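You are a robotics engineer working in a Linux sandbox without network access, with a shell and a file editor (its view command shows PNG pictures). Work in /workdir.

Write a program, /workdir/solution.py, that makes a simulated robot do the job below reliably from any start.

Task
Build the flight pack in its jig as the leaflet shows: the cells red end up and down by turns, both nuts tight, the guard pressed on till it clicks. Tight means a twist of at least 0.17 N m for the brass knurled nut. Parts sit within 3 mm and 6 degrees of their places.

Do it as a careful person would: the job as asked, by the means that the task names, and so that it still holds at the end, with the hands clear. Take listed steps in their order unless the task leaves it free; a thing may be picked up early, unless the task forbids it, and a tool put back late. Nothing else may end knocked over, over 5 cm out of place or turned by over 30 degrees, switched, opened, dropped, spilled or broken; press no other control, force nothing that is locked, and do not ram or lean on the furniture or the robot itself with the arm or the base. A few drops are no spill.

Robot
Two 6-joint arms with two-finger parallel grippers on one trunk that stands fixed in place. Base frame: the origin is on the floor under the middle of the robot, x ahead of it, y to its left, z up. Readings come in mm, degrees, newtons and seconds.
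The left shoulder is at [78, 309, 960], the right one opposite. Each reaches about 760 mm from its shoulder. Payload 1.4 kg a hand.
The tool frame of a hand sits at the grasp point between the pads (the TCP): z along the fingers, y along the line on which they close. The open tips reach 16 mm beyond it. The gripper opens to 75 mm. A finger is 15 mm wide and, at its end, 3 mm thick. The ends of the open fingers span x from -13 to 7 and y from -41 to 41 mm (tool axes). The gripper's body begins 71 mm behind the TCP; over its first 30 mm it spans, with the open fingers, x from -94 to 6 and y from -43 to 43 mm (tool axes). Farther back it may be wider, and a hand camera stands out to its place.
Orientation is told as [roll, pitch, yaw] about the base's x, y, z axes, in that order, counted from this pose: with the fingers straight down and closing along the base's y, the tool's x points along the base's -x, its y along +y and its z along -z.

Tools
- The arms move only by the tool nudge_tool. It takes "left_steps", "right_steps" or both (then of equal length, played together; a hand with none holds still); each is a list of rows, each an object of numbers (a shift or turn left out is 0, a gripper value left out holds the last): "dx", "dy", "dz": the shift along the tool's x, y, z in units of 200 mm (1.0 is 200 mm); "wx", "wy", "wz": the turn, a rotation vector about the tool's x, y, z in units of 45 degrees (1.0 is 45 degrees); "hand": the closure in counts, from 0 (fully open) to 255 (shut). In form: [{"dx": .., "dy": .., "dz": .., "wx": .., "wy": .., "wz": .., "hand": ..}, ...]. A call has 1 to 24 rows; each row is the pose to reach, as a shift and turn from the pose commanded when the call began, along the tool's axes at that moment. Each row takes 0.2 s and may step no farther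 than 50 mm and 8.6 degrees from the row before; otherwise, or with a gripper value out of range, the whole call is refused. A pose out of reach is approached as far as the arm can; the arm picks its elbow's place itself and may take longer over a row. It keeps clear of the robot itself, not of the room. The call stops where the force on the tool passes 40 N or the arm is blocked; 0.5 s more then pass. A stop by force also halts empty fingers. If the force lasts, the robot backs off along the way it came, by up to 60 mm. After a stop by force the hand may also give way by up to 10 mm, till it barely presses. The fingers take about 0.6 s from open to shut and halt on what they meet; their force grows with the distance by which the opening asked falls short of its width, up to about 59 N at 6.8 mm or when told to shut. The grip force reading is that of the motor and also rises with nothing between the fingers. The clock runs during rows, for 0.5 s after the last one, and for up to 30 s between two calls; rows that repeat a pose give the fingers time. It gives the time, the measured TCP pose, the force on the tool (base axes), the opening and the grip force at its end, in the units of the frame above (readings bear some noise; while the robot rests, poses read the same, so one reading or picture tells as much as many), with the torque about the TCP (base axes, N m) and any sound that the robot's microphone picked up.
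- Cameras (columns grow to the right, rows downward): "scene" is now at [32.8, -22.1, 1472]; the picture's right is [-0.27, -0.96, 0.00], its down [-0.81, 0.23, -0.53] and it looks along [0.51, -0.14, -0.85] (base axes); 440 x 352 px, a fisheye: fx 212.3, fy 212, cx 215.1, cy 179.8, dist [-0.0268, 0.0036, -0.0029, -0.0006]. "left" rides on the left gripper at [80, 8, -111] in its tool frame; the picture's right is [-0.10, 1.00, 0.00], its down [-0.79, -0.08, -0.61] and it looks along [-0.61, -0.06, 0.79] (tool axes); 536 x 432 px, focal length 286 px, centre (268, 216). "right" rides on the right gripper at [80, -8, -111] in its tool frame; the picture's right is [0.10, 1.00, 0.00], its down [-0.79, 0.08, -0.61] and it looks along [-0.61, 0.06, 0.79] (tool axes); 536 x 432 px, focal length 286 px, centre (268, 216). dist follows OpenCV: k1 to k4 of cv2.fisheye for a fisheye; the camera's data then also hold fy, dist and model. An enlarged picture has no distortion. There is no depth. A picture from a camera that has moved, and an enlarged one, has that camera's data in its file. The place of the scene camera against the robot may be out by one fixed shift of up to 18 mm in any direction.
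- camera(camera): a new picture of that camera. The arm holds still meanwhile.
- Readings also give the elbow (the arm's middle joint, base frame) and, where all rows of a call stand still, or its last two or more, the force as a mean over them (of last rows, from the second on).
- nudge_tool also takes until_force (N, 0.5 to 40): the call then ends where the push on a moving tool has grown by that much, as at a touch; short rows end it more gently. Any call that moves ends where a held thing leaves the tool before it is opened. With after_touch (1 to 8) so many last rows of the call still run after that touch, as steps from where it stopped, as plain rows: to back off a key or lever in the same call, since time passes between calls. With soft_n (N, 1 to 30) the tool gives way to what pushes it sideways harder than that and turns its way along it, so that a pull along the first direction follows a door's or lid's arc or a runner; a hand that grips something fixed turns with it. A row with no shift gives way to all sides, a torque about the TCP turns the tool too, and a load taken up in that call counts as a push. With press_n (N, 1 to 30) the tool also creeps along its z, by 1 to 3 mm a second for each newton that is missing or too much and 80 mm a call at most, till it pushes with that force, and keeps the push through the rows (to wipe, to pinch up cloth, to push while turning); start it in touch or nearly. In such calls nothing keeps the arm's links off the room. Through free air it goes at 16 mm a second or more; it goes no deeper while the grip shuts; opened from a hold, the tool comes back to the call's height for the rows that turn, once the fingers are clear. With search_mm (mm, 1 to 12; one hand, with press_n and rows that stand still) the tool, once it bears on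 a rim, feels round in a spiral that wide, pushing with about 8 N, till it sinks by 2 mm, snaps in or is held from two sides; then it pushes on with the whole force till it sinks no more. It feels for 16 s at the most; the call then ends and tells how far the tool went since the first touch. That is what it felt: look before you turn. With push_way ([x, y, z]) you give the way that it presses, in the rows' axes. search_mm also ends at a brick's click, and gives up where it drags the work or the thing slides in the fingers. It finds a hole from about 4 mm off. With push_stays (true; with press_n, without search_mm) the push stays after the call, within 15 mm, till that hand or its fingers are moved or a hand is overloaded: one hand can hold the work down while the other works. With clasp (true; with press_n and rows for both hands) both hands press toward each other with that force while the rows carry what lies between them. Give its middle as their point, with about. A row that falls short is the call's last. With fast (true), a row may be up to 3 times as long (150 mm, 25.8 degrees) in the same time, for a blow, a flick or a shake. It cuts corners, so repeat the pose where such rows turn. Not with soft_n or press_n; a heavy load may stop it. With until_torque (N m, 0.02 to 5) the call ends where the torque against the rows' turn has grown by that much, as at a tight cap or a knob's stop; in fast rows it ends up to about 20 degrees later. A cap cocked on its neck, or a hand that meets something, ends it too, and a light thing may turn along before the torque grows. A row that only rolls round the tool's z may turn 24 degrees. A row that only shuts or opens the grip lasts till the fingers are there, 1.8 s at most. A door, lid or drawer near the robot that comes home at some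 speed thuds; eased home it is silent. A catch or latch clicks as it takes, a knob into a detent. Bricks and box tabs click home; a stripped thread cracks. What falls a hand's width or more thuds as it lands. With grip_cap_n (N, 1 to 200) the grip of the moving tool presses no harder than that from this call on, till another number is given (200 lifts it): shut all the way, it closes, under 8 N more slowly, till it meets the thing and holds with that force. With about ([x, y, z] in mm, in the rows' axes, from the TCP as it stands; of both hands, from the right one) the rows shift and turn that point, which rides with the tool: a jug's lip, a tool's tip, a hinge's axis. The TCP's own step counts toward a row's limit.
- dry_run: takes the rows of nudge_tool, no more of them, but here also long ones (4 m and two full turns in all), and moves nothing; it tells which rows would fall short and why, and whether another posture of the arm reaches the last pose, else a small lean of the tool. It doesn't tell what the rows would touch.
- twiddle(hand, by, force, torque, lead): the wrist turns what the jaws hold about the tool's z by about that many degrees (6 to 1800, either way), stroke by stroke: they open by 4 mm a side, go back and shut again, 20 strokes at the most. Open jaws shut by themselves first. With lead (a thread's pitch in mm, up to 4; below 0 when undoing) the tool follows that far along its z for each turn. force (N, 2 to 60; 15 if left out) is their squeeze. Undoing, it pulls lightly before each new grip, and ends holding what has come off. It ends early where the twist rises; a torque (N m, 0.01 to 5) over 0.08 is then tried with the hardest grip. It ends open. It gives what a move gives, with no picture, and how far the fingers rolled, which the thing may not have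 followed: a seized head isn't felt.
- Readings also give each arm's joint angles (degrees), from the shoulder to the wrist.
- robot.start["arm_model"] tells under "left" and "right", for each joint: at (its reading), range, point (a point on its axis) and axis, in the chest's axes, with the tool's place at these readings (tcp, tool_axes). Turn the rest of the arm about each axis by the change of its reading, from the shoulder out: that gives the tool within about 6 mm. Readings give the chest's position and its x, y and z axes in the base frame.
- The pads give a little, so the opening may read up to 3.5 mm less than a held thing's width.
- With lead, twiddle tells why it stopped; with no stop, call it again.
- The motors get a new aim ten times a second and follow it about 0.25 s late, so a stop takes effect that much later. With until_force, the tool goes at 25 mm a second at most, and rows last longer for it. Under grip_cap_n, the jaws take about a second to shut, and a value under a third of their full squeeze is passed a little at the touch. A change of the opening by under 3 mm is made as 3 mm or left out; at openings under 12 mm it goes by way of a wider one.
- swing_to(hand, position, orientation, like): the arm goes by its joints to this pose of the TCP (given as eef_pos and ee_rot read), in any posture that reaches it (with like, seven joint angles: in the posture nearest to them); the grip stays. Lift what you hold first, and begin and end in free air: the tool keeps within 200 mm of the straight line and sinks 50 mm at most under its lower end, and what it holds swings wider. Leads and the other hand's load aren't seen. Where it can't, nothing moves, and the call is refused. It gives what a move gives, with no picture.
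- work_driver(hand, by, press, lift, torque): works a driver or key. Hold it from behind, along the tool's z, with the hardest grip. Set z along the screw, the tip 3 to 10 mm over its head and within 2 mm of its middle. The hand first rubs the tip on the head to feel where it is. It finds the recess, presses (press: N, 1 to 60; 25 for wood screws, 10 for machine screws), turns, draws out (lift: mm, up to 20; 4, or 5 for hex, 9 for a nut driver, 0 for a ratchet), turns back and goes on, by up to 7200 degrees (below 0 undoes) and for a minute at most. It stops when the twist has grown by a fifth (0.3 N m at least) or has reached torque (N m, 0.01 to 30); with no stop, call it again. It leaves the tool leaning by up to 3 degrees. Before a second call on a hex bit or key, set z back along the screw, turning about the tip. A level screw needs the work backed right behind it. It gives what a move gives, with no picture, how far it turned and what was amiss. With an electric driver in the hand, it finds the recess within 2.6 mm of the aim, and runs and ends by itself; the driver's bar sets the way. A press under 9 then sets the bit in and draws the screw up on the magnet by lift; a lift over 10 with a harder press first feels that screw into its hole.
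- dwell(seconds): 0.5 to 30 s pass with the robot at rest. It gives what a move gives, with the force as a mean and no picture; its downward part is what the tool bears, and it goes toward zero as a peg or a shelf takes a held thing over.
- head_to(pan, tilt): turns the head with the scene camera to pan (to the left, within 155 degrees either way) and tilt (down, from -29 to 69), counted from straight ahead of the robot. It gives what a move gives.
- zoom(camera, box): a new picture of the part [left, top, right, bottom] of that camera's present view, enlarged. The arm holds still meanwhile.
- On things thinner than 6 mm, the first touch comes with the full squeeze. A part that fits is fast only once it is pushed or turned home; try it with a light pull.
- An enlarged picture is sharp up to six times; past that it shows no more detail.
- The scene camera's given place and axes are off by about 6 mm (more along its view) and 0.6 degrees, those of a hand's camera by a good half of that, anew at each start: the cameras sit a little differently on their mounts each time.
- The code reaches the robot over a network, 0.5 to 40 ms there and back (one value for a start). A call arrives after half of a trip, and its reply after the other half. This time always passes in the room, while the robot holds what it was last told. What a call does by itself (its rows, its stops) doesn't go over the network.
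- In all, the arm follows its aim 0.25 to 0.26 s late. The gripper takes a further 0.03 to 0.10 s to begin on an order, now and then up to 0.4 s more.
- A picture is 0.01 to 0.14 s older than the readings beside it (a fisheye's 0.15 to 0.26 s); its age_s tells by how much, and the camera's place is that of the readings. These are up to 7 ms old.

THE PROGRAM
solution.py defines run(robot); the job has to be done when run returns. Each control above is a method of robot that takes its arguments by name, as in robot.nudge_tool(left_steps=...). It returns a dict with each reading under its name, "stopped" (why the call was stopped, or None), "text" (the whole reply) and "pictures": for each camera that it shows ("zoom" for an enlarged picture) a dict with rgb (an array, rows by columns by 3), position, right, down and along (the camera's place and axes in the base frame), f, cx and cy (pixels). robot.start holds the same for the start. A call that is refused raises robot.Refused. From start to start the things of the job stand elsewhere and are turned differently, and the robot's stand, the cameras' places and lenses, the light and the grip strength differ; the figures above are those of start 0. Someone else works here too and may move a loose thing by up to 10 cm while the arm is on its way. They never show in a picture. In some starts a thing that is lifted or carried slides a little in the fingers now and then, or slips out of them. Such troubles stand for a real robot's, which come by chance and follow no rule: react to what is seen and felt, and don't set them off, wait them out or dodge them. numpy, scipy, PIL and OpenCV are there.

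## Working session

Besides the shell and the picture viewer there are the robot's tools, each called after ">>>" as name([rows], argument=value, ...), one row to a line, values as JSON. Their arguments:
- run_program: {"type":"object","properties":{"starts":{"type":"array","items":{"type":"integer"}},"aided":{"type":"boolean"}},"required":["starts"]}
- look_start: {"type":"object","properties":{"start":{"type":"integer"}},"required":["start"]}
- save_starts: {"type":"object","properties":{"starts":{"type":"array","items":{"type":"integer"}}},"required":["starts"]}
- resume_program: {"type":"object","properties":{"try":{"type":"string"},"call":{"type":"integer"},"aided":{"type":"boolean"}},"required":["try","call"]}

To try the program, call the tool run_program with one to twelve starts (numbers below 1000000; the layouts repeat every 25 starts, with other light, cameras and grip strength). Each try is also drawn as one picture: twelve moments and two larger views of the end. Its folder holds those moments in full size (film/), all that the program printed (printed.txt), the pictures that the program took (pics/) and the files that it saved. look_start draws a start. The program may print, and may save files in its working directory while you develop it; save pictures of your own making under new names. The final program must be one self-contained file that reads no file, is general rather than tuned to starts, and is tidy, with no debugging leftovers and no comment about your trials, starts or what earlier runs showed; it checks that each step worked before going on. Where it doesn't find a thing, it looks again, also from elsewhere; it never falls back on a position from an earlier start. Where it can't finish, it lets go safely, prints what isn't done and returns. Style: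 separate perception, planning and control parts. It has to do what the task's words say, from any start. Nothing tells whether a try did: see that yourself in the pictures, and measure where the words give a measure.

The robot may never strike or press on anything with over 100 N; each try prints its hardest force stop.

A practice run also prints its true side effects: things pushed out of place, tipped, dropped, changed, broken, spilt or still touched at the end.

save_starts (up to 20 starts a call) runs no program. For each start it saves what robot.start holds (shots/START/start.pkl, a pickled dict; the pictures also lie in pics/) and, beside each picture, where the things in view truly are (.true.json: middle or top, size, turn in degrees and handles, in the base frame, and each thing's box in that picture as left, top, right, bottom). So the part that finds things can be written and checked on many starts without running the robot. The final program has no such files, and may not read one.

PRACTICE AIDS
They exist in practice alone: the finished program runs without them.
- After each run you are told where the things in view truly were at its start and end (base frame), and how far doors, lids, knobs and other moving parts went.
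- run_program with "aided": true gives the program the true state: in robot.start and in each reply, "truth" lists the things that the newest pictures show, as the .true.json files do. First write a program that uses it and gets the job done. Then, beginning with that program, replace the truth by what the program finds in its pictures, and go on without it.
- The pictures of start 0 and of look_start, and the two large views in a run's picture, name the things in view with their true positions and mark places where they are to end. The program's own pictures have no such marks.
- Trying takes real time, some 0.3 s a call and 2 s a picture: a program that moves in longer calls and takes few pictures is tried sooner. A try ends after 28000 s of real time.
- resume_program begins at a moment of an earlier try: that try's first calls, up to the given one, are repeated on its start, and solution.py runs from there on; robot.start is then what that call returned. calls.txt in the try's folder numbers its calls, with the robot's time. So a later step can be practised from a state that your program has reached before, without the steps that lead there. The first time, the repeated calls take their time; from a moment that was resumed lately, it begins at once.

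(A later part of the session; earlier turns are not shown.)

```bash
cd /workdir; cat src/l_hands.py src/m_job.py
```

```text
class Seat(Frame):
    """One of the like-looking poses in which a part fills a slot, and how far the part is from it."""

    def __init__(self, part, base, place, slot):
        super().__init__(inverse(base.world) @ place, base)
        self.part, self.slot, self.entry = part, slot, slot.entry
        self.foot = UP * (0 if place[2, 2] > -0.5 else part.shape.high[2])
        lever, upright = part.shape.high[0], 1 / (2.5 * DEG)
        turning = lever / slot.play if SYMMETRY[part.name] else 0
        self.weights = np.array([1 / slot.play, 1 / slot.play, 0, upright, max(lever / 3, upright), turning])

    def miss(self, place):
        """Shift and turn of the part from its seat, along the base's axes."""
        goal, axes = self.world, self.parent.world[:3, :3]
        return np.r_[(apply(place, self.foot) - apply(goal, self.foot)) @ axes,
                     rotvec(place[:3, :3] @ goal[:3, :3].T) @ axes]

    @property
    def height(self):
        return self.miss(self.part.world)[2]

    def is_within(self, height, turn_deg):
        """Whether the part is over its seat and that low; the higher end of a long one counts too."""
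        miss = self.miss(self.part.world)
        level = miss[2] + max(0, abs(miss[4]) * self.part.shape.high[0] - 1.5)
        return np.hypot(*miss[:2]) < 2.5 and level < height and np.linalg.norm(miss[3:]) < turn_deg * DEG

    @property
    def engaged(self):
        return self.is_within(self.entry - 2.5, 12)

    @property
    def focus(self):
        corners = self.part.shape.corners * (1, 1, 0) + self.foot
        return np.vstack([apply(self.world, corners * (1.2, 1.5, 1)) + UP * (self.entry + z) for z in (-10, 25)])

    def tool_at(self, height):
        return shifted(self.world, UP * height) @ inverse(self.part.local)

    def landing(self, arm):
        """The weighted miss with which the part would come down if the shoulder alone turned, and its slopes."""
        miss, slopes = arm.slopes(lambda tool: self.miss(tool @ self.part.local))
        miss[2] -= self.entry
        arc = slopes[:, 1] / slopes[2, 1]
        return self.weights * (miss - arc * miss[2]), self.weights[:, None] * (slopes - np.outer(arc, slopes[2]))


class Hands:
    """The moves that the assembly steps are made of."""

    NUT_SQUEEZE, NUT_TWIST = 30.0, 0.27

    def __init__(self, robot, scene):
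        self.scene, self.tracker = scene, Tracker(scene)
        self.arms = [Arm(robot, side) for side in ('left', 'right')]
        self.random = np.random.default_rng(1)

    # Free flight

    def park(self, arm):
        if not arm.parked:
            arm.travel(Router(arm, self.scene).plan(arm.park_posture))
            arm.parked = True

    def fly(self, arm, tool, opening=None):
        for other in self.arms:
            if other is not arm:
                self.park(other)
        posture = arm.posture_for(tool)
        miss = displacement(arm.true_tool(posture), tool)
        if arm.kin.solve(arm.kin.forward(posture))[1] < 0 or np.abs(miss).max() > 3:
            raise Trouble(f'the {arm.side} arm cannot reach there')
        arm.travel(Router(arm, self.scene, opening).plan(posture), opening)

    def look_out(self, arm, bearing):
        """Holds a hand high over the table, turned that far from the jig."""
        way = self.scene.jig.centre - arm.kin.base
        axes = rot(UP * (np.arctan2(way[1], way[0]) + bearing))
        spot = arm.kin.base * (1, 1, 0) + axes @ (390, 0, TABLE_Z + 190)
        self.fly(arm, pose(spot, axes @ rot((0, -10 * DEG, 0)) @ FINGERS_DOWN), FULL_OPENING)

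    def look_round(self, name):
        for arm, bearing in box_points(self.arms, np.array([0, -30, 30]) * DEG):
            if self.scene.lacks(name):
                with suppress(Trouble):
                    self.look_out(arm, bearing)
                    self.tracker.look_for(arm, name)

    def steer(self, arm, tool, tolerance=1.5):
        """Brings the tool to a true pose nearby, as well as the readings can tell."""
        arm.anchor()
        if np.linalg.norm(arm.tool.world[:3, 3] - tool[:3, 3]) > 4:
            arm.follow(arm.line(tool))
        weights = 1 / spread(tolerance, tolerance * 1.2)
        for _ in range(4):
            miss, slopes = arm.slopes(lambda at: weights * displacement(tool, at))
            if np.linalg.norm(miss) < 1:
                break
            arm.trim(arm.best_trim(miss, slopes))

    # Taking and leaving

    def approach(self, arm, part, hold, rise, opening):
        """Comes down to a tool pose in the frame of a loose part, looking on the way."""
        self.fly(arm, shifted(part.world @ hold, UP * rise), opening)
        self.tracker.locate(arm, part)
        for height in (12, 0, 0):
            goal = shifted(part.world @ hold, UP * height)
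            if np.linalg.norm(arm.tool.world[:3, 3] - goal[:3, 3]) > 1.8:
                self.steer(arm, goal)
                self.tracker.follow(arm, part)

    def grasp(self, plan):
        arm, part = plan.arm, plan.part
        self.approach(arm, part, plan.hold, plan.source.rise, plan.take_opening)
        arm.grip(0)
        if not -3.8 < arm.opening - plan.width < 2.5:
            raise Trouble(f'the {part.name} was missed')
        self.scene.stale |= is_propped(part) and not self.tracker.in_rack(part) and not part.lies_on(self.scene.jig)
        part.attach(arm.tool)
        arm.held = part

    def lift(self, arm, rise):
        arm.rise(rise)
        self.tracker.observe(arm, arm.held, arm.held.outline, spread(2.5, 3), head=False)

    def release(self, arm, opening):
        arm.relax()
        arm.held.attach(None)
        arm.held = None
        arm.grip(opening)
        arm.rise(LIFT)

    def put_down(self, arm, place, opening):
        part = arm.held
        seat = Seat(part, Frame(np.eye(4)), place, ON_TABLE)
        self.fly(arm, seat.tool_at(LIFT))
        for height in (14, 6):
            with suppress(Trouble):
                self.tracker.observe(arm, part, part.outline, spread(1.5, 2))
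            self.steer(arm, seat.tool_at(height), 2)
        self.swing(arm, seat, -4)
        self.release(arm, opening)
        part.local = grounded(part)
        self.tracker.locate(arm, part)

    def pull(self, plan):
        arm, part = plan.arm, plan.part
        self.approach(arm, part, inverse(part.world) @ plan.tools()[0], LIFT, 0)
        self.scene.stale = True
        arm.follow([arm.posture_for(tool) for tool in plan.tools()[1:]], rest=False)
        part.local = plan.places()[-1]
        arm.rise(LIFT)

    def back_off(self, arm):
        """Puts down what a hand still holds, or else opens it and draws it up; then parks it."""
        if arm.parked:
            return
        arm.wait(1)
        part = arm.held
        if part is not None and arm.opening > 8:
            arm.rise(clear_rise(self.scene, part))
            with suppress(Trouble):
                self.tracker.observe(arm, part, part.outline, spread(3, 6))
            self.put_down(arm, *plan_put_down(arm, self.scene, self.random))
        else:
            if part is not None:
                part.attach(None)
                part.local, arm.held = grounded(part), None
            if arm.shut and arm.opening > 3:
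                arm.relax()
                arm.grip(arm.opening + 12)
            if arm.tool.world[2, 3] < TABLE_Z + 130:
                arm.rise(LIFT)
        self.park(arm)

    # Fitting parts

    def watch(self, arm, seat):
        self.tracker.observe(arm, seat.part, seat.focus, spread(1, 1))

    def bring(self, arm, seat):
        """Carries the part to its seat and holds it just over it."""
        rise = seat.slot.rise
        self.fly(arm, seat.tool_at(rise))
        self.tracker.observe(arm, seat.part, np.vstack([seat.focus, seat.part.outline]), spread(1.5, 2))
        if Surroundings(self.scene, [seat.part]).gripper(seat.tool_at(0), arm.opening) < -2.2:
            raise Trouble(f'the {seat.part.name} sits badly in the fingers')
        if rise > seat.entry + 25:
            self.steer(arm, seat.tool_at(rise - 4), 2)
            if not self.lower(arm, seat, seat.entry + 16):
                raise Trouble(f'the {seat.part.name} is caught above its seat')
        arm.follow(arm.line(seat.tool_at(seat.entry + 7), 4))

    def align(self, arm, seat, hover=6.5, tries=10):
        """Looks and trims the joints till the part would land in its seat."""
        for count in range(tries):
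            self.watch(arm, seat)
            miss, slopes = seat.landing(arm)
            height, rise = arm.slopes(lambda tool: seat.miss(tool @ seat.part.local)[2:3] - seat.entry - hover)
            if np.linalg.norm(miss) < 0.55 * (1 + count / tries):
                return
            arm.trim(arm.best_trim(np.r_[miss, height / 7], np.vstack([slopes, rise / 7])))

    def swing(self, arm, seat, height):
        """Lowers the part with the shoulder alone, so that friction keeps the other joints as they are."""
        miss, rise = arm.slopes(lambda tool: seat.miss(tool @ seat.part.local)[2:3] - height)
        change = -arm.SHOULDER * miss[0] / rise[0, 1]
        count = int(abs(miss[0]) / 2.5) + 1
        arm.send([arm.q + arm.lead(np.sign(change)) + change * min(1, k / count) for k in range(count + 3)])

    def lower(self, arm, seat, height, stage=14.0):
        """Takes the part straight down in short stages; tells whether it got there."""
        while seat.height > height + 4:
            start = seat.height
            aim = start - (start - height) / np.ceil((start - height) / stage)
            arm.follow(arm.line(seat.tool_at(aim), 5), rest=False)
            if seat.height > (start + aim) / 2 + 1:
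                return False
        return True

    def rock(self, arm):
        """Circles with the wrist while the arm keeps pressing."""
        base = arm.kin.exact(arm.command)
        angles = np.arange(1, 13) * np.pi / 3
        circle = np.c_[np.zeros((12, 3)), np.cos(angles), np.sin(angles), np.sin(angles / 2)] * 1.8 * DEG
        arm.send([*(base + circle), base])

    def engage(self, arm, seat):
        """Sets the part into the mouth of its seat."""
        for _ in range(6):
            self.align(arm, seat)
            self.swing(arm, seat, seat.entry - 6)
            self.watch(arm, seat)
            if not seat.engaged:
                self.rock(arm)
                self.watch(arm, seat)
            if seat.engaged:
                return
            arm.follow(arm.line(seat.tool_at(seat.entry + 8)))
        raise Trouble(f'the {seat.part.name} does not enter its seat')

    def slide_home(self, arm, seat):
        """Slides an engaged part down to its seat, rocking it where it catches; tells whether it got there."""
        for count in range(5):
            if self.lower(arm, seat, 0):
                arm.follow(arm.line(seat.tool_at(-3 - count), 3), rest=False)
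                self.watch(arm, seat)
                if seat.height < 1.0 + 0.2 * count:
                    return True
            self.rock(arm)
        return False

    def press_till_click(self, arm, seat):
        """Pushes ever harder; the robot may take the push for a block and end it."""
        for force in (12, 19, 25, None):
            if not arm.clicks:
                try:
                    arm.push(seat.part.centre, force) if force else arm.press(28)
                except Slip:
                    raise
                except Trouble:
                    arm.wait(0.5)

    # Nuts

    def watch_nut(self, stroke):
        nut = stroke.nut
        focus = np.vstack([nut.outline + shift for shift in box_points((-4, 4), (-8, 8), (-6, 18))])
        self.tracker.observe(stroke.arm, nut, focus, spread((0.1, 0.1, 0.5), 0.1))
        nut.home = shifted(nut.home, UP * (nut.local[2, 3] - nut.home[2, 3]))

    def wind(self, stroke, watch):
        """Gives a nut one stroke and comes back open; tells how far the hand turned and what stopped it."""
        arm, nut, stop = stroke.arm, stroke.nut, None
        self.steer(arm, stroke.tool(0), 3)
        arm.grip(0, self.NUT_SQUEEZE)
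        if abs(arm.opening - 21) > 2.2:
            raise Trouble('the nut is not between the fingers')
        try:
            arm.follow([arm.posture_for(stroke.tool(angle, -1.5)) for angle in stroke.angles(stroke.span)[1:]],
                       rest=False, until_torque=self.NUT_TWIST)
        except (Slip, Stall) as trouble:
            stop = trouble
        turned = max(stroke.turned(), 0)
        nut.local = nut.home = shifted(nut.home, -UP * THREAD_PITCH * turned / (2 * np.pi))
        if watch:
            self.watch_nut(stroke)
        arm.grip(stroke.OPENING)
        arm.travel(stroke.way_back(turned))
        return turned, stop

    def screw(self, nut, gap=-np.inf):
        """Turns a nut down till it is that near the cover, or else till it is tight; tells how far it turned.

        It is tight when the twist has ended two strokes running, the second of them at once.
        """
        stroke = plan_stroke(self.arms, nut, Surroundings(self.scene, [nut]))
        self.fly(stroke.arm, stroke.tool(0, 22), stroke.OPENING)
        self.watch_nut(stroke)
        self.steer(stroke.arm, stroke.tool(0), 2.2)
        self.watch_nut(stroke)
        total, stops = 0.0, []
        for count in range(int(11 * 2 * np.pi / stroke.span)):
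            tight = len(stops) >= 4 or len(stops) >= 2 and isinstance(stops[-1], Stall)
            if tight or nut.home[2, 3] < COVER_TOP + gap:
                break
            turned, stop = self.wind(stroke, watch=count % 3 == 1)
            total += turned
            stops = [] if stop is None else [*stops, stop] if turned < 35 * DEG else [stop]
        else:
            raise Trouble('the nut does not go down its thread')
        stroke.arm.rise(22)
        self.watch_nut(stroke)
        if nut.home[2, 3] > COVER_TOP + max(gap, 0) + 1.5:
            raise Trouble('the nut has stopped above the cover')
        return total
class Job:
    """The steps of the leaflet, each repeated till it is seen to have worked."""

    TRIES = 16

    def __init__(self, robot):
        self.robot = robot
        self.scene = Scene(robot)
        self.hands = Hands(robot, self.scene)
        self.planner = Planner(self.scene, self.hands.arms)
        self.filled, self.placings, self.tight = {}, dict.fromkeys(SLOTS, 0), False

    def prepare(self):
        """Clears the head's view, finds the things, and finds out where the hands and their cameras truly are."""
        for arm in self.hands.arms:
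            arm.travel([arm.park_posture])
            arm.parked = True
        self.first_of([partial(self.scene.survey, pan, tilt) for pan, tilt in ((0, 58), (12, 50), (-12, 64))])
        for arm in self.hands.arms:
            self.first_of([partial(self.calibrate, arm, bearing * DEG) for bearing in (0, 15, -15)])

    def calibrate(self, arm, bearing):
        self.hands.look_out(arm, bearing)
        self.hands.tracker.place_camera(arm)
        self.hands.tracker.place_hand(arm)

    @staticmethod
    def first_of(ways):
        for way in ways[:-1]:
            with suppress(Trouble):
                return way()
        return ways[-1]()

    def regroup(self, slot):
        """Takes the hands out of the way and finds the loose parts anew."""
        for arm in self.hands.arms:
            self.hands.back_off(arm)
        wanted = None if slot in self.filled else slot
        self.scene.take_stock(self.scene.overview(), wanted)
        if wanted:
            self.hands.look_round(slot.name)

    def insist(self, slot, step):
        """Repeats a step on a slot till it gives a result, and regroups after each trouble."""
        for _ in range(self.TRIES):
            try:
                if self.scene.stale:
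                    self.regroup(slot)
                result = step(slot)
                if result is not None:
                    return result
            except (Trouble, self.robot.Refused) as trouble:
                print(f'{slot.name}: {trouble}')
                self.scene.stale = True
        raise Trouble(f'the {slot.name} could not be finished')

    def seated_part(self, slot):
        """The loose part that fills a slot, if any; from then on it belongs to the pack."""
        base, height = self.scene.base_for(slot), np.clip(1.4 + 0.4 * self.placings[slot], 1.8, 3)
        for part in self.scene.loose(slot.name):
            for place in base.world @ slot.local @ spins(slot.name, 180):
                seat = Seat(part, base, place, slot)
                if slot is GUARD_SLOT:
                    home = seat.engaged and any(arm.clicks for arm in self.hands.arms)
                else:
                    home = seat.is_within(height, 8 if slot in NUT_SLOTS else 4)
                if home:
                    part.attach(base)
                    part.local = part.home = seat.local
                    self.filled[slot] = part
                    return part
        return None

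    def transfer(self, plan):
        arm, hands = plan.arm, self.hands
        seat = plan.slot and Seat(plan.part, self.scene.base_for(plan.slot), plan.place, plan.slot)
        hands.grasp(plan)
        if not seat:
            hands.lift(arm, plan.source.rise)
            return hands.put_down(arm, plan.place, plan.leave_opening)
        if not seat.engaged:
            hands.lift(arm, plan.source.rise)
            hands.bring(arm, seat)
            hands.engage(arm, seat)
        if plan.slot is GUARD_SLOT:
            hands.press_till_click(arm, seat)
        elif not hands.slide_home(arm, seat):
            self.scene.stale = True
        hands.release(arm, plan.leave_opening)
        self.placings[plan.slot] += 1
        return hands.watch(arm, seat)

    def fill(self, slot):
        """One move toward filling a slot; gives the part once it is there."""
        if not self.seated_part(slot):
            plan = self.planner.next_move(slot)
            try:
                self.hands.pull(plan) if isinstance(plan, Pull) else self.transfer(plan)
            except Trouble:
                self.planner.distrust(plan)
                raise
        return self.filled.get(slot) or self.seated_part(slot)

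    def fit_nuts(self):
        """A nut that bears on the cover alone would tip it, so the first waits just above till the second is down."""
        first, second = NUT_SLOTS
        self.insist(first, self.fill)
        self.insist(first, lambda slot: self.hands.screw(self.filled[slot], gap=1.4))
        self.insist(second, self.fill)
        for count, slot in enumerate([second, first] * 3):
            turned = self.insist(slot, lambda slot: self.hands.screw(self.filled[slot]))
            if count >= 2 and turned < 70 * DEG:
                break
        self.tight = True

    def build(self):
        self.prepare()
        for slot in (SHELL_SLOT, *CELL_SLOTS, *PLATE_SLOTS):
            self.insist(slot, self.fill)
        self.fit_nuts()
        for arm in self.hands.arms:
            arm.clicks = 0
        self.insist(GUARD_SLOT, self.fill)

    def finish(self):
        """Takes the hands clear and prints what is not done."""
        for arm in self.hands.arms if self.scene.leaflet else []:
            for _ in range(3):
                with suppress(Trouble, self.robot.Refused):
                    self.hands.back_off(arm)
        missing = [f'{slot.name} not fitted' for slot in SLOTS if slot not in self.filled]
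        missing += [] if self.tight else ['nuts not tight']
        if self.filled:
            missing += [f'{part.name} out of place' for part in self.hands.tracker.misplaced()]
        print('Not done: ' + ', '.join(missing) if missing else 'The flight pack is built.')


def run(robot):
    job = Job(robot)
    try:
        job.build()
    except (Trouble, robot.Refused) as trouble:
        print(f'Stopped: {trouble}')
    job.finish()
```

```bash
cd /workdir; cat src/g_scene.py src/g_track.py
```

```text
FLAT = spread((6, 6, 0.01), (0.01, 0.01, 6))
PROPPED = spread((6, 6, 0.5), (3, 4, 6))
GUIDED = spread((0.5, 0.5, 3), 3)


class Trouble(Exception):
    """A step did not work out as planned."""


def fisheye_pixels(picture, directions):
    """Where directions in a fisheye camera's axes show in its picture."""
    across = np.hypot(directions[:, 0], directions[:, 1])
    angle = np.arctan2(across, directions[:, 2])
    radius = angle * (1 + sum(k * angle ** (2 * i + 2) for i, k in enumerate(picture['dist'])))
    flat = directions[:, :2] * (radius / np.maximum(across, 1e-9))[:, None]
    return flat * (picture['f'], picture['fy']) + (picture['cx'], picture['cy'])


def zoom_box(pixels, size, least):
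    """A box of the picture's proportions round some pixels, at least that wide and inside the picture."""
    size = np.asarray(size, float)
    low, high = np.clip(pixels.min(0), 0, size), np.clip(pixels.max(0), 0, size)
    half = size / 2 * min(1, max(((high - low) / size).max(), least / size[0]))
    middle = np.clip((low + high) / 2, half, size - half)
    return [int(v) for v in np.r_[middle - half, middle + half]]


def support_plane(under, half):
    """Slopes and height of the lowest plane over some points and over the table, for a foot of these half sizes."""
    if not len(under):
        return np.zeros(3)
    under = np.vstack([under, box_points((-half[0], half[0]), (-half[1], half[1]), [0])])
    steepest = 0.4 if half[0] > 30 else 0.1
    return linprog([0, 0, 1], -np.c_[under[:, :2], np.ones(len(under))], -under[:, 2],
                   bounds=[(-steepest, steepest), (-0.1, 0.1), (0, None)]).x


def perches(body, eye, others):
    """The poses along a line of sight in which a body rests on other things; the last is that on the bare table."""
    axes, size = levelled(body.world[:3, :3]), body.shape.high - body.shape.low
    along = axes[:, np.argmax(size * (np.abs(axes[2]) < 0.5))]
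    turn = rot(UP * np.arctan2(along[1], along[0]))
    half = np.abs(turn.T @ axes) @ size / 2
    points = np.vstack([np.zeros((0, 3))] + [other.skin for other in others])
    ray = (body.centre - eye) / (body.centre - eye)[2]

    def placed(height, slopes=(0, 0)):
        tipped = turn @ rot(np.arctan([slopes[1], -slopes[0], 0])) @ turn.T @ axes
        return pose(eye + ray * (TABLE_Z + height + half[2] - eye[2]) - tipped @ body.shape.centre, tipped)

    found = []
    for height in np.arange(99, 2, -3.0) if others else []:
        under = (points - apply(placed(height), body.shape.centre) * (1, 1, 0) - UP * TABLE_Z) @ turn
        *slopes, level = support_plane(under[(np.abs(under[:, :2]) < half[:2] - 1).all(1)], half)
        if abs(level - height) < 1.8:
            found.append(placed(level, slopes))
    return found + [placed(0)]


def variants(body):
    """Poses that could be taken for a body's own from afar."""
    if body.name in ('nut', 'guard'):
        turns = [rot(UP * yaw) @ resting(body.name, rest)[:3, :3]
                 for rest in RESTS[body.name] for yaw in distinct_yaws(body.name, rest, 30)]
    else:
        flip = rot((np.pi, 0, 0) if body.name == 'cell' else (0, 0, np.pi))
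        turns = [body.world[:3, :3], body.world[:3, :3] @ flip]
    return [pose(body.centre - axes @ body.shape.centre, axes) for axes in turns]


def grounded(body):
    """The pose of a body that has sunk straight down and lies flat on the table."""
    return perches(body, body.centre + UP * 500, [])[-1]


def is_propped(body, height=1.0):
    return body.centre[2] > apply(grounded(body), body.shape.centre)[2] + height


class Scene:
    """What is known of the things on the table, and the head camera that looks at them."""

    LIKELY, SURE = 0.25, 0.5

    def __init__(self, robot):
        self.robot = robot
        self.bodies, self.walls, self.leaflet, self.front = [], [], None, None
        self.lens = self.head = self.camera = self.jig = self.rack = None
        self.stale = False

    def named(self, name):
        return [body for body in self.bodies if body.name == name]

    def loose(self, name=None):
        return [body for body in self.bodies
                if body.parent is None and body.name in STOCK and name in (None, body.name)]

    def lacks(self, name):
        return len(self.named(name)) < STOCK[name]

    def base_for(self, slot):
        """The frame that a slot is given in; the shell's place in the jig stands in for the shell till it is there."""
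        if slot is SHELL_SLOT:
            return self.jig
        seated = [shell for shell in self.named('shell') if shell.parent is self.jig]
        return seated[0] if seated else Frame(SHELL_SLOT.local, self.jig)

    def aim_head(self, pan, tilt):
        self.robot.head_to(pan=pan, tilt=tilt)
        self.robot.dwell(seconds=1)
        self.lens = self.robot.camera(camera='scene')['pictures']['scene']
        given = camera_pose(self.lens)
        self.head = Frame(pose(given[:3, 3]))
        self.camera = Frame(pose(axes=given[:3, :3]), self.head)

    def view(self, points, least=74):
        """An enlarged picture from the head that holds these points."""
        pixels = fisheye_pixels(self.lens, apply(inverse(self.camera.world), points))
        box = zoom_box(pixels, self.lens['rgb'].shape[1::-1], least)
        return View(self.robot.zoom(camera='scene', box=box)['pictures']['zoom'], self.camera)

    def close_view(self, body):
        return self.view(np.vstack([body.outline + shift for shift in box_points((-15, 15), (-15, 15), [0])]))

    def overview(self):
        """A map from enlarged pictures of the whole table."""
        return Map([self.view(np.array(box_points((340, 740), (y - 170, y + 170), [TABLE_Z])))
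                    for y in (-330, 0, 330)])

    def settle(self, body, views, freedom, hiding=()):
        """Fits one body to the views and tells how well it is borne out, from 0 to 1."""
        bodies, parent = [*(b for b in self.bodies if b is not body), *hiding, body], body.parent
        stand = Frame(pose(body.centre, rot(UP * yaw_of(body.world))))
        body.attach(stand)
        fit = Fit(views, [body], bodies, {stand: freedom}).coarse(14).refine(8, 5, 3, 2)
        body.attach(parent)
        share, count = fit.support(body)
        return share * min(1, count / 20) * agreement(body, views, bodies)

    def best_of(self, name, places, views, hiding=(), guided=False):
        """The body of that kind that the views bear out best near one of the places, and how well."""
        best, free = (0.0, None), name in STOCK and not guided
        for place in places:
            body = Body(name, SHAPES[name], place)
            seeing = [view for view in views if view.inside(view.project(body.centre), 0)] or views
            for body.local in perches(body, seeing[0].camera.world[:3, 3], self.bodies) if free else [place]:
                propped = free and (is_propped(body) or name == 'board')
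                quality = self.settle(body, views, GUIDED if guided else PROPPED if propped else FLAT, hiding)
                quality *= 0.88 if propped else 1
                quality *= 1 if body.world[2, 2] > 0.7 or name == 'cell' else 0.92
                if quality > best[0]:
                    best = (quality, Body(name, body.shape, body.local))
        return best

    def rough_finds(self, name, chart, hiding=()):
        """Bodies of that kind that a map suggests, with how well they are borne out."""
        found = []
        for rest in RESTS.get(name, [UPRIGHT])[:2 if name in ('nut', 'guard') else 3]:
            yaws = distinct_yaws(name, rest, 5 if SHAPES[name].high[0] > 30 else 12)
            candidates = chart.candidates(SHAPES[name], resting(name, rest), yaws, 3)
            found += [self.best_of(name, [place], chart.views, hiding)
                      for score, place in candidates if score > 0.7 * candidates[0][0]]
        return sorted((find for find in found if find[0] > 0.08), key=lambda find: -find[0])

    def find(self, name, chart, hints=(), hiding=()):
        """Adds the best supported new part of that kind, if any; the head looks closely at each likely place."""
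        best = (self.LIKELY, None)
        for place in hints:
            views = [self.close_view(Body(name, SHAPES[name], place))]
            best = max(best, self.best_of(name, [place], views, guided=True), key=lambda find: find[0])
        tried = []
        for _, body in self.rough_finds(name, chart, hiding) if best[0] < self.SURE else []:
            if len(tried) < 3 and all(np.linalg.norm(body.centre - centre) > 8 for centre in tried):
                tried.append(body.centre)
                views = chart.views if hiding else [self.close_view(body)]
                best = max(best, self.best_of(name, variants(body), views, hiding), key=lambda find: find[0])
                if best[0] > self.SURE:
                    break
        if best[1] is not None:
            self.bodies.append(best[1])
            chart.explain([best[1]])
        return best[1]

    def fill_rack(self, views):
        """A cell for each hole of the rack that shows one, the right way up."""
        cells = [Body('cell', SHAPES['cell'], self.rack.world @ pose((x, y, 4))) for x, y in RACK_HOLES]
        self.bodies += cells
        scores = {}
        for cell in cells:
            options = [cell.local @ resting('cell', rest) for rest in (UPRIGHT, OVER)]
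            both = []
            for cell.local in options:
                both.append(agreement(cell, views, self.bodies))
            cell.local, scores[cell] = options[int(np.argmax(both))], max(both)
            if scores[cell] < 0.3:
                self.bodies.remove(cell)
        while len(self.named('cell')) > STOCK['cell']:
            self.bodies.remove(min(self.loose('cell'), key=scores.get))

    def take_stock(self, chart, slot=None):
        """Finds all loose parts anew, also in the slot at hand; one that the head cannot see keeps its place."""
        before = self.loose()
        self.bodies = [body for body in self.bodies if body not in before]
        self.fill_rack(chart.views)
        chart.explain(self.bodies)
        for name in STOCK:
            hints = []
            if slot is not None and slot.name == name:
                place = self.base_for(slot).world @ slot.local
                hints = [shifted(place, UP * height) for height in (0, slot.entry / 2, slot.entry)]
            while self.lacks(name) and self.find(name, chart, hints):
                hints = []
        for body in before:
            if self.lacks(body.name) and self.is_hidden(body) and (slot is None or slot.name != body.name):
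                self.bodies.append(body)
        for board in self.loose('board'):
            others = [body for body in self.bodies if body is not board]
            places = perches(board, self.camera.world[:3, 3], others)
            if board.local[2, 3] < TABLE_Z + 30:
                board.local = next(place for place in places if place[2, 3] < TABLE_Z + 30)
        self.stale = False

    def is_hidden(self, body):
        eye = self.camera.world[:3, 3]
        rays = body.skin - eye
        return np.mean(cast(self.bodies, eye, unit(rays))[0] < np.linalg.norm(rays, axis=1) - 5) > 0.5

    def survey(self, pan, tilt):
        """Finds the fixtures, the parts and the edges of the room, and corrects the head camera's height and tilt."""
        self.aim_head(pan, tilt)
        self.bodies, chart = [], self.overview()
        for name in ('jig', 'rack', 'stand'):
            found = [body for quality, body in self.rough_finds(name, chart)[:1] if quality > self.LIKELY]
            self.bodies += found
            chart.explain(found)
        if not (self.named('jig') and self.named('rack')):
            raise Trouble('the jig or the rack was not found')
        self.jig, self.rack = self.bodies[:2]
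        self.take_stock(chart)
        self.adjust(chart.views)
        self.find_room(chart)

    def adjust(self, views):
        free = {self.head: spread((0.01, 0.01, 12), (0.6, 0.6, 0.01))}
        for body in self.bodies:
            if body.name == 'cell' and body.lies_on(self.rack):
                body.attach(self.rack)
            else:
                free[body] = lying_spread((PROPPED if is_propped(body) else FLAT) * (3, 3, 1, 1, 1, 1), body.world)
        Fit(views, self.bodies, self.bodies, free).refine(5, 3, 2, 2)
        for cell in self.named('cell'):
            cell.attach(None)

    def find_room(self, chart):
        """The walls of the corner and the leaflet show as dark lines where they meet the table."""
        jig = self.jig.world[:3, 3]
        self.walls = [chart.dark_line(jig, way * DEG, np.arange(280, 500, 2.5), 260, [0], [way * 6.5])
                      for way in (-45, 45)]
        foot = chart.dark_line(jig, 0, np.arange(90, 240, 2.0), 430, np.arange(-6, 6.1) * DEG, np.arange(-40, 41, 10))
        self.leaflet = Body('leaflet', SHAPES['leaflet'], foot @ flat_pose(0, 0, 0, -90 * DEG))
        self.front = chart.front_edge(jig)
class Tracker:
    """Follows a hand and the part that it works on in new pictures; the things nearby serve as marks."""

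    SEEN = 0.3
    SEATED = spread((0.4, 0.4, 0.25), (0.6, 0.3, 0.3))
    RESTING = spread((0.6, 0.6, 0.05), (0.05, 0.05, 0.2))

    def __init__(self, scene):
        self.scene = scene

    def place_camera(self, arm):
        """Finds how the hand camera sits on its mount, from the open fingers."""
        wide = arm.wide_view()
        tips = apply(arm.tool.world, box_points((-20, 8), (-50, 50), (-15, 18)))
        ends = [body for body in arm.fingers if body.shape.high[2] > -20]
        fit = Fit([wide, *arm.close_views(wide, tips)], ends, arm.bodies, {arm.camera: spread((2.5, 2.5, 5), 0.3)})
        return fit.refine(16, 10, 5, 3, 2)

    def place_hand(self, arm):
        """Finds a hand's pose from all the things that its camera shows."""
        things = self.scene.bodies
        fit = Fit([arm.wide_view()], things, things + arm.bodies, {arm.tool: arm.tool_spread()})
        fit.coarse(60).refine(16, 10, 6, 3, 2)
        shares, counts = np.array([fit.support(body) for body in things]).T
        if shares @ counts < self.SEEN * max(counts.sum(), 100):
            raise Trouble(f'the {arm.side} camera does not show what it should')
        arm.learn(fit.covariance(arm.tool))
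        return fit

    def is_seen(self, fit, body, least_count=12, expected=0):
        """Whether a body's edges were found, unless few show; the hand's views count, as its arm may hide the head's."""
        share, count = fit.support(body, [view for view in fit.views if view.camera is not self.scene.camera] or None)
        return share * count > self.SEEN * max(count, expected) or max(count, expected) < least_count

    def observe(self, arm, part, focus, freedom, head=True):
        """Fits the hand, the part and the marks to new pictures of the focus points."""
        middle, before, bodies = focus.mean(0), part.local, self.scene.bodies + arm.bodies
        marks = [body for body in self.scene.bodies
                 if body is not part and np.linalg.norm(body.outline - middle, axis=1).min() < 170]
        free = {body: lying_spread(self.RESTING, body.world) if body.home is None else self.SEATED for body in marks}
        free.update({arm.tool: arm.tool_spread() * 1.5, part: freedom})
        views = [arm.wide_view()] + ([self.scene.view(focus)] if head else [])
        expected = 0.6 * Edges(views[0], [part], bodies).weight.sum()
        fit = Fit(views, [part, *marks], bodies, free).refine(12, 7, 3)
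        views += arm.close_views(views[0], focus)
        if not self.is_seen(fit.refine(5, 3, 2), part, expected=expected):
            part.local = before
            Fit(views, [part], bodies, {part: freedom * 6}).coarse(25).refine(16, 10, 6)
            fit = Fit(views, [part, *marks], bodies, free).refine(7, 5, 3, 2)
            if not self.is_seen(fit, part, expected=expected):
                part.local = before
                raise Trouble(f'the {part.name} is not where it should be')
        arm.learn(fit.covariance(arm.tool))
        self.scene.stale |= not all(self.is_seen(fit, body, 60) for body in marks if body.parent is None)
        return fit

    def in_rack(self, part):
        return part.name == 'cell' and part.lies_on(self.scene.rack)

    def locate(self, arm, part):
        """The first look from above at a loose part, which also tells whether it lies on something."""
        before, in_rack = part.outline, self.in_rack(part)
        self.observe(arm, part, part.outline, lying_spread(FLAT / 2, part.world) if in_rack else spread(3, 3))
        if not in_rack and not is_propped(part, 4):
            part.local = grounded(part)
        self.check_still(part, before, 16)

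    def follow(self, arm, part):
        """A later look at a loose part."""
        before, flat = part.outline, self.in_rack(part) or not is_propped(part)
        freedom = lying_spread(FLAT / 5, part.world) if flat else spread(1, 1)
        self.observe(arm, part, part.outline, freedom, head=not flat)
        self.check_still(part, before, 7)

    @staticmethod
    def check_still(part, outline, limit):
        if np.linalg.norm(part.outline - outline, axis=1).max() > limit:
            raise Trouble(f'the {part.name} has moved')

    def look_for(self, arm, name):
        """Searches a hand camera's view for the parts of a kind that are missing."""
        chart = Map(self.place_hand(arm).views)
        chart.explain(self.scene.bodies + arm.bodies)
        while self.scene.lacks(name) and self.scene.find(name, chart, hiding=arm.bodies):
            pass

    def misplaced(self):
        """The parts of the pack that the head does not see where they were put."""
        pack = [body for body in self.scene.bodies if body.home is not None]
        view = self.scene.view(np.vstack([body.outline for body in pack]))
        fit = Fit([view], pack, self.scene.bodies, {body: self.SEATED * 3 for body in pack}).refine(8, 5, 3, 2)
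        return [body for body in pack if not self.is_seen(fit, body, 30)
                or (np.abs(twist_between(body.home, body.local)) > spread(3, 6)).any()]
```

```bash
cd /workdir; cat /tmp/t3.py; cat t_route.py; cat t_plan.py; cat src/f_find.py | sed -n 85,145p; ls runs/041*/ | head -60
```

```text
import sys,glob; sys.path.insert(0,'/workdir')
from harness import *
for s in (17,19,10):
    J=load(sorted(glob.glob(f'runs/041_start{s}/ck_*.pkl'))[0],Replay([])); ar=E.Surroundings(J.scene)
    print(s,'walls',ar.walls.round(2).tolist(),'leaflet',J.scene.leaflet.world[:3,3],'front',J.scene.front)
    for m in moves(f'runs/041_start{s}/moves.pkl'):
        st=m[3].get('stopped')
        if st and ('blocked' in st or 'limit' in st):
            arm=J.hands.arms[1 if 'right' in st else 0]; arm.take_readings(m[3]); T,P,A=arm.kin.chain(arm.q)
            w=lambda p:ar.from_walls(np.atleast_2d(p))
            cam=E.apply(T,E.PALM_HULLS[2].corners); pal=E.apply(T,np.vstack([h.corners for h in E.PALM_HULLS[:2]]))
            print(m[0],'forearm' in st,'q',arm.q/E.DEG,'tcp',T[:3,3],'F',m[3][arm.side+'_contact_force'],'| wall: tcp %d cam %d palm %d'%(w(T[:3,3]),w(cam),w(pal)),'joints',[int(w(p)) for p in P[2:]],'j4',P[3])
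print('points',arm.kin.points,arm.kin.tool)
import sys,time,numpy as np
from t_plan import *
for s in map(int,sys.argv[1:]):
    t0=time.time(); sc,arms=scene(s); print('start',s,sc.jig.world[:2,3].round()); stats=[]
    for a in arms: a.q=a.park_posture; a.parked=True
    def go(arm,goal,what,opening=None):
        t=time.time(); R=E.Router(arm,sc,opening)
        try:
            r=R.plan(goal); full=[arm.q,*r]; sh=R.shortfall(r[:-1],99)
            stats.append((E.row_marks(full)[-1],len(r),sh,time.time()-t,min(q[1] for q in full)/E.DEG))
            if sh>3: print('     tight',what,round(sh))
        except E.Trouble as e: print('     NO ROUTE',what,(arm.q/E.DEG).round(),(goal/E.DEG).round())
        arm.q=goal; arm.tool.local=arm.kin.forward(goal); arm.parked=goal is arm.park_posture
    def each(t):
        arm=t.arm
        for o in arms:
            if o is not arm and not o.parked: go(o,o.park_posture,'park')
        if isinstance(t,E.Pull):
            go(arm,arm.kin.exact(E.shifted(t.tools()[0],E.UP*30)),'pull',0); arm.opening=0; arm.q=arm.kin.exact(E.shifted(t.tools()[-1],E.UP*30)); return
        go(arm,arm.kin.exact(E.shifted(t.part.world@t.hold,E.UP*t.source.rise)),'to '+t.part.name,t.take_opening)
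        old=t.part.local; t.part.parent=arm.tool; t.part.local=E.inverse(t.hold); arm.held=t.part; arm.opening=t.width
        go(arm,arm.kin.exact(E.shifted(t.place@t.hold,E.UP*t.target.rise)),'with '+t.part.name)
        t.part.parent=None; t.part.local=old; arm.held=None; arm.opening=t.leave_opening
        arm.q=arm.kin.exact(E.shifted(t.place@t.hold,E.UP*30))
    legs=play(sc,arms,E.SLOTS,False,each); out=[]
    for nut in sc.named('nut'):
        if nut.parent is None: continue
        st=E.plan_stroke(arms,nut,E.Surroundings(sc,[nut]))
        out.append((st.arm.side,round(st.span/E.DEG),round(np.degrees(np.arccos(-st.hold[2,2])))))
    S=np.array(stats); print('   legs',legs,'flights %d rows %d, plan %.0fs, min j2 %d'%(len(S),S[:,0].sum(),S[:,3].sum(),S[:,4].min()),'strokes',out,'%.0fs'%(time.time()-t0))
import pickle,numpy as np,time,sys
from harness import E,desc
class R: pass
def scene(s):
    r=R(); r.start=pickle.load(open(f'shots/{s}/start.pkl','rb')); arms=[E.Arm(r,h) for h in('left','right')]
    B,walls,leaf,front=pickle.load(open(f'/tmp/scene{s}.pkl','rb'))
    sc=E.Scene(None); sc.bodies=[E.Body(n,E.SHAPES[n],w) for n,w in B]; sc.walls=walls; sc.leaflet=E.Body('leaflet',E.SHAPES['leaflet'],leaf)
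    sc.jig,sc.rack=sc.bodies[:2]; sc.front=front
    return sc,arms
def play(sc,arms,slots,verbose=False,each=None):
    P=E.Planner(sc,arms); legs=0
    for slot in slots:
        for leg in range(6):
            t0=time.time()
            try: t=P.next_move(slot)
            except E.Trouble as e: print('   FAIL',e,'%.0fs'%(time.time()-t0),[(b.centre.round(),round(E.yaw_of(b.world)/E.DEG)) for b in sc.loose(slot.name)]); break
            b=t.part; legs+=1
            if verbose or not t.slot or t.cost>7: print('  ',b.name,b.centre[:2].round(),round(E.yaw_of(b.world)/E.DEG),desc(t),'%.1fs'%(time.time()-t0))
            if each: each(t)
            b.local=t.places()[-1] if isinstance(t,E.Pull) else t.place
            if t.slot: b.attach(sc.base_for(slot)); break
    return legs
if __name__=='__main__':
  for s in map(int,[a for a in sys.argv[1:] if a!='v']):
    t0=time.time(); sc,arms=scene(s); print('start',s,sc.jig.world[:2,3].round()); legs=play(sc,arms,E.SLOTS,'v' in sys.argv)
    out=[]
    for nut in sc.named('nut'):
        if nut.parent is None: continue
        st=E.plan_stroke(arms,nut,E.Surroundings(sc,[nut]))
        out.append((st.arm.side,round(st.span/E.DEG),round(np.degrees(np.arccos(-st.hold[2,2])))))
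    print('   legs',legs,'strokes',out,'%.0fs'%(time.time()-t0))
            mine = hit & (material.reshape(hit.shape) == MATERIALS.index(name))
            for z in np.unique(height[mine]):
                if (mine & (height == z)).sum() >= min(10, hit.sum() / 4):
                    masks[name, z] = (mine & (height == z)).astype(np.float32)
        if shape is SHAPES['cell'] and abs(rest[2, 2]) > 0.5:
            for name, z in (('teal', 8), ('teal', 26), ('teal', 44), ('red', 58)):
                masks[name, round(apply(rest, UP * z)[2])] = hit.astype(np.float32)
        total = sum(np.sqrt(mask.sum()) for mask in masks.values())
        out = {key: mask / np.sqrt(mask.sum()) / total for key, mask in masks.items()}
        main = max(masks, key=lambda key: masks[key].sum())
        margin = (cv2.dilate(masks[main], np.ones((7, 7))) > 0) & (cv2.dilate(masks[main], np.ones((3, 3))) == 0)
        margin &= ~hit | (material.reshape(hit.shape) != MATERIALS.index(main[0]))
        out[main] = out[main] - 0.6 * margin / max(margin.sum(), 1)
        return out

    def candidates(self, shape, rest, yaws, count):
        """The likeliest places of a shape that rests in that way, with their scores."""
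        stencils = self.stencils(shape, rest)
        best, best_yaw = np.full(self.xy.shape[:2], -1.0), np.zeros(self.xy.shape[:2])
        for yaw in yaws:
            score = 0
            for key, stencil in stencils.items():
                middle = (len(stencil) - 1) / 2
                turn = cv2.getRotationMatrix2D((middle, middle), yaw / DEG, 1)
                turned = cv2.warpAffine(stencil.astype(np.float32), turn, stencil.shape)
                score = score + cv2.filter2D(self.layer(*key), -1, turned, borderType=cv2.BORDER_CONSTANT)
            best_yaw[score > best] = yaw
            best = np.maximum(best, score)
        found = []
        for _ in range(count):
            at = np.unravel_index(best.argmax(), best.shape)
            if best[at] < 0.08:
                break
            found.append((best[at], flat_pose(*self.xy[at], TABLE_Z, best_yaw[at]) @ rest))
            best[np.linalg.norm(self.xy - self.xy[at], axis=-1) < 14] = -1
        return found


def agreement(body, views, bodies):
    """How well the colours inside a body's outline match it, from 0 to 1; each material has a say."""
    match, materials = [], []
    for view in views:
        corners = view.project(body.outline)
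        low, high = np.maximum(corners.min(0), 0), np.minimum(corners.max(0), view.size - 1)
        if (high - low).min() > 3:
            stride = max(1.0, np.sqrt(np.prod(high - low) / 5000))
            grid = np.stack(np.meshgrid(*(np.arange(a, b, stride) for a, b in zip(low, high))), -1)
            _, material, _, level, owner = cast(bodies, view.camera.world[:3, 3], view.rays(grid).reshape(-1, 3))
            expected = PALETTE[material, 1 - level]
            mine = owner == bodies.index(body)
            match.append(likeness(tone(view.sample(grid)).reshape(-1, 3), tone(expected))[mine])
            materials.append(material[mine])
    if not sum(map(len, match)):
        return 0.0
    match, materials = np.concatenate(match), np.concatenate(materials)
    return float(np.average(match, weights=np.bincount(materials)[materials] ** -0.5))


runs/041_start10/:
calls.txt
ck_0032.pkl
ck_0158.pkl
ck_0224.pkl
ck_0276.pkl
ck_0328.pkl
ck_0389.pkl
ck_0454.pkl
ck_0508.pkl
ck_0542.pkl
ck_0598.pkl
ck_0643.pkl
ck_0706.pkl
ck_0734.pkl
ck_0751.pkl
ck_0768.pkl
ck_0788.pkl
ck_0805.pkl
ck_0819.pkl
ck_0836.pkl
ck_0873.pkl
ck_0917.pkl
ck_0947.pkl
ck_1080.pkl
ck_1247.pkl
film
film.png
moves.pkl
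o0037.jpg
o0040.jpg
o0043.jpg
o0046.jpg
o0050.jpg
o0054.jpg
o0058.jpg
o0062.jpg
o0066.jpg
o0070.jpg
o0074.jpg
o0078.jpg
o0082.jpg
o0086.jpg
o0090.jpg
o0095.jpg
o0099.jpg
o0103.jpg
o0107.jpg
o0111.jpg
o0115.jpg
o0119.jpg
o0123.jpg
o0127.jpg
o0131.jpg
o0135.jpg
o0139.jpg
o0144.jpg
o0148.jpg
o0152.jpg
o0158.jpg
```

View /workdir/start0/pics/000_scene.png

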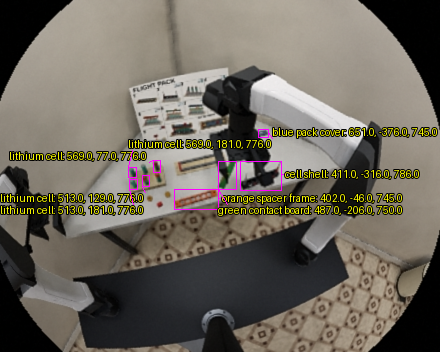

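```bash
cd /workdir; python3 /tmp/t3.py; sed -n 1,84p src/f_find.py
```

```text
17 walls [[-0.71, 0.71, -0.0, 657.29], [-0.71, -0.71, -0.0, 802.95]] leaflet [680.7  96.3 740.0] front 303.6791993051788
71 False q [-27.9   7.6  98.5  71.5  88.8 -12.7] tcp [ 299.3 -433.8  969.3] F [-1.7, 0.5, -0.4] | wall: tcp 138 cam 127 palm 35 joints [350, 109, 68, 105] j4 [ 331.3 -443.6 1211.4]
19 walls [[-0.71, 0.71, -0.0, 739.11], [-0.71, -0.71, -0.0, 741.01]] leaflet [694.7   1.3 740.0] front 320.7326076896559
52 False q [-24.0  43.3  82.6  57.8  92.0  96.7] tcp [ 463.1 -438.2  815.4] F [-1.6, 0.0, -0.6] | wall: tcp 101 cam 66 palm 28 joints [296, 78, 46, 84] j4 [ 457.2 -476.9 1056.9]
63 False q [-16.4  51.9  73.6  57.1  92.1  30.8] tcp [ 461.1 -401.1  790.4] F [-0.4, 0.1, -0.7] | wall: tcp 129 cam 125 palm 29 joints [284, 78, 47, 82] j4 [ 503.3 -430.5 1029.3]
699 False q [ -9.1  62.0  46.3  73.6  72.5 101.7] tcp [ 574.3 -289.8  844.2] F [-2.4, 0.3, -0.4] | wall: tcp 128 cam 74 palm 25 joints [279, 75, 45, 85] j4 [ 558.4 -379.4 1063.9]
703 False q [-15.0  46.6  50.8  81.0  75.0  87.8] tcp [ 533.5 -337.9  946.3] F [-3.9, 1.3, -1.4] | wall: tcp 122 cam 83 palm 22 joints [301, 84, 48, 86] j4 [ 506.9 -419.2 1169.4]
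717 False q [ -6.6  70.4  42.0  65.9  67.1 103.9] tcp [ 603.5 -258.5  800.5] F [-3.4, 0.5, -0.6] | wall: tcp 129 cam 74 palm 23 joints [273, 78, 45, 84] j4 [ 574.8 -359.7 1010.6]
734 True q [-10.8  56.8  40.1  83.9  71.9  98.5] tcp [ 563.3 -300.9  916.1] F [-2.6, 0.2, -0.8] | wall: tcp 128 cam 76 palm 26 joints [285, 78, 46, 85] j4 [ 542.8 -391.5 1134.7]
750 True q [ -8.8  62.4  51.8  64.7  67.2 102.2] tcp [ 585.5 -275.5  826.6] F [0.2, -0.7, -0.5] | wall: tcp 130 cam 75 palm 25 joints [279, 79, 46, 85] j4 [ 556.3 -376.2 1036.9]
754 False q [-13.6  49.2  55.1  75.6  70.0  89.8] tcp [ 542.0 -315.8  914.8] F [-3.6, 0.7, -0.1] | wall: tcp 132 cam 83 palm 26 joints [296, 81, 47, 87] j4 [ 518.9 -411.2 1130.0]
10 walls [[-0.71, 0.71, -0.0, 746.68], [-0.71, -0.71, -0.0, 790.99]] leaflet [697.4  14.3 740.0] front 358.42814689775855
736 True q [-18.1  52.6  82.1  46.5  57.6  95.6] tcp [ 523.7 -318.9  799.9] F [0.5, 0.1, 0.9] | wall: tcp 150 cam 89 palm 43 joints [287, 94, 60, 104] j4 [ 484.2 -438.8  990.7]
753 True q [-18.6  47.9  80.3  53.5  62.3  94.7] tcp [ 517.0 -330.8  831.8] F [-1.4, 0.5, 0.9] | wall: tcp 147 cam 89 palm 43 joints [298, 93, 59, 103] j4 [ 482.5 -441.9 1032.5]
770 True q [-18.0  52.3  81.9  47.0  57.6  95.9] tcp [ 524.2 -318.5  802.7] F [0.9, 0.0, 0.7] | wall: tcp 150 cam 89 palm 43 joints [287, 94, 60, 104] j4 [ 484.7 -438.2  993.6]
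774 False q [-21.7  43.9  84.2  52.7  60.4  85.8] tcp [ 501.2 -346.3  850.0] F [0.4, -0.8, -1.4] | wall: tcp 147 cam 93 palm 41 joints [305, 94, 59, 102] j4 [ 462.3 -460.2 1046.8]
790 False q [-18.6  46.7  80.2  54.3  62.4  94.8] tcp [ 517.6 -331.3  840.9] F [1.2, -2.1, 0.9] | wall: tcp 146 cam 89 palm 43 joints [301, 94, 60, 103] j4 [ 481.2 -441.4 1041.9]
806 False q [-20.0  37.2  69.9  67.5  76.3 -45.1] tcp [ 461.0 -436.4  911.1] F [3.4, -1.0, 0.3] | wall: tcp 112 cam 81 palm 35 joints [329, 101, 59, 95] j4 [ 465.4 -447.5 1155.8]
821 True q [-18.1  52.0  84.3  40.4  57.6  95.5] tcp [ 532.9 -321.7  797.0] F [1.2, -0.2, 0.2] | wall: tcp 142 cam 88 palm 43 joints [288, 98, 59, 102] j4 [ 479.1 -436.9  987.2]
points [[  60.1 -300.1  919.2]
 [  74.3 -286.0  960.1]
 [ 131.9 -228.5 1211.3]
 [ 310.2  -50.8 1226.9]
 [ 338.3  -22.8 1153.0]
 [ 310.4  -50.7 1117.6]] [[ -1.0  -0.0   0.0 266.9]
 [ -0.0   1.0  -0.0 -51.5]
 [ -0.0  -0.0  -1.0 986.5]
 [  0.0   0.0   0.0   1.0]]
SORTED_MATERIALS = ('table', 'black', 'grey', 'wood', 'red', 'orange', 'green', 'yellow', 'blue', 'teal', 'brass')
LOOKALIKES = dict(brass=('wood', 'gold', 'copper', 'yellow', 'orange'), red=('orange',), blue=('grey',),
                  green=('teal',), teal=('green',), black=('grey',))


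def image_grid(view, stride):
    columns, rows = (np.arange(0, size, stride) + (stride - 1) / 2 for size in view.size // stride * stride)
    return np.stack(np.meshgrid(columns, rows), -1)


class Map:
    """Where each material shows in some views, as seen from above; what known bodies explain is left out."""

    CELL = 2.0

    def __init__(self, views):
        self.views = views
        self.xy = np.stack(np.meshgrid(np.arange(280, 790, self.CELL), np.arange(-620, 620, self.CELL),
                                       indexing='ij'), -1)
        palette = tone(np.array([COLOURS[name][0] for name in SORTED_MATERIALS], np.float32))
        self.chances, self.layers = [], {}
        for view in views:
            chance = likeness(tone(view.sample(image_grid(view, 2)))[:, :, None], palette) ** 2
            self.chances.append(chance / (chance.sum(-1, keepdims=True) + 0.003))

    def explain(self, bodies):
        self.layers = {}
        for view, chance in zip(self.views, self.chances):
            rays = view.rays(image_grid(view, 2)).reshape(-1, 3)
            _, material, _, _, owner = cast(bodies, view.camera.world[:3, 3], rays)
            material = np.where(owner >= 0, material, -1).reshape(chance.shape[:2])
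            for k, name in enumerate(SORTED_MATERIALS):
                explained = np.isin(material, [MATERIALS.index(m) for m in (name, 'robot', *LOOKALIKES.get(name, ()))])
                chance[..., k] *= cv2.dilate(explained.astype(np.uint8), np.ones((3, 3))) == 0

    def brightness(self, points):
        light = np.full(points.shape[:2], np.nan)
        for view in self.views:
            pixels = view.project(points)
            light = np.where(view.inside(pixels, 0), tone(view.sample(pixels))[..., 0], light)
        return light

    def front_edge(self, start):
        """The x at which the table's bright top ends, from a start on it toward the robot."""
        x, y = np.arange(-60, -300, -3.0), np.arange(-300, 301, 6.0)
        light = self.brightness(start + np.array(box_points(x, y, [0])).reshape(len(x), -1, 3))
        light = np.percentile(np.nan_to_num(light), 80, axis=1)
        return start[0] + x[np.argmax(np.r_[light[:-1] < np.median(light[:20]) - 0.2, True])]

    def dark_line(self, start, way, across, length, turns, slides):
        """The nearest marked dark line on the table from a start; it runs square to the way, give or take the turns."""
        along, lines = np.arange(-length / 2, length / 2, 6.0), []
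        for turn, slide in itertools.product(turns, slides):
            axes = rot(UP * (way + turn))
            points = start + np.array(box_points(across, along + slide, [0])) @ axes.T
            light = self.brightness(points.reshape(len(across), -1, 3))
            dip = np.nan_to_num(np.clip(np.minimum(light[:-8], light[8:]) - light[4:-4], -0.05, 0.15)).mean(1)
            lines += [(d, a, pose(start + axes @ (a, slide, 0), axes)) for d, a in zip(dip, across[4:-4])]
        strongest = max(line[0] for line in lines)
        nearest = min(a for d, a, _ in lines if d >= 0.6 * strongest)
        return max((line for line in lines if line[1] <= nearest + 8), key=lambda line: line[0])[2]

    def layer(self, name, height):
        if (name, height) not in self.layers:
            points = np.dstack([self.xy, np.full(self.xy.shape[:2], TABLE_Z + height)])
            out = np.zeros(self.xy.shape[:2], np.float32)
            for view, chance in zip(self.views, self.chances):
                pixels = view.project(points)
                plane = np.ascontiguousarray(chance[..., SORTED_MATERIALS.index(name)])
                out = np.maximum(out, view.sample((pixels - 0.5) / 2, plane) * view.inside(pixels, 0))
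            self.layers[name, height] = out
        return self.layers[name, height]

    def stencils(self, shape, rest):
        """Weights for each material and height of a shape seen from above, with a margin that counts against it."""
        half = int(np.linalg.norm(apply(rest, shape.corners)[:, :2], axis=1).max() / self.CELL) + 5
        line = np.arange(-half, half + 1) * self.CELL
        spots = np.stack(np.meshgrid(line, line, [0.0], indexing='ij'), -1).reshape(-1, 3)
        eye, back = UP * 5000, inverse(rest)
        depth, material, _, _ = shape.cast(apply(back, eye), unit(spots - eye) @ back[:3, :3].T + 1e-9)
        hit = np.isfinite(depth).reshape(len(line), -1)
        height = np.round((5000 - np.minimum(depth, 5000)) / 5).reshape(hit.shape) * 5
        masks = {}
        for name in SORTED_MATERIALS:
```

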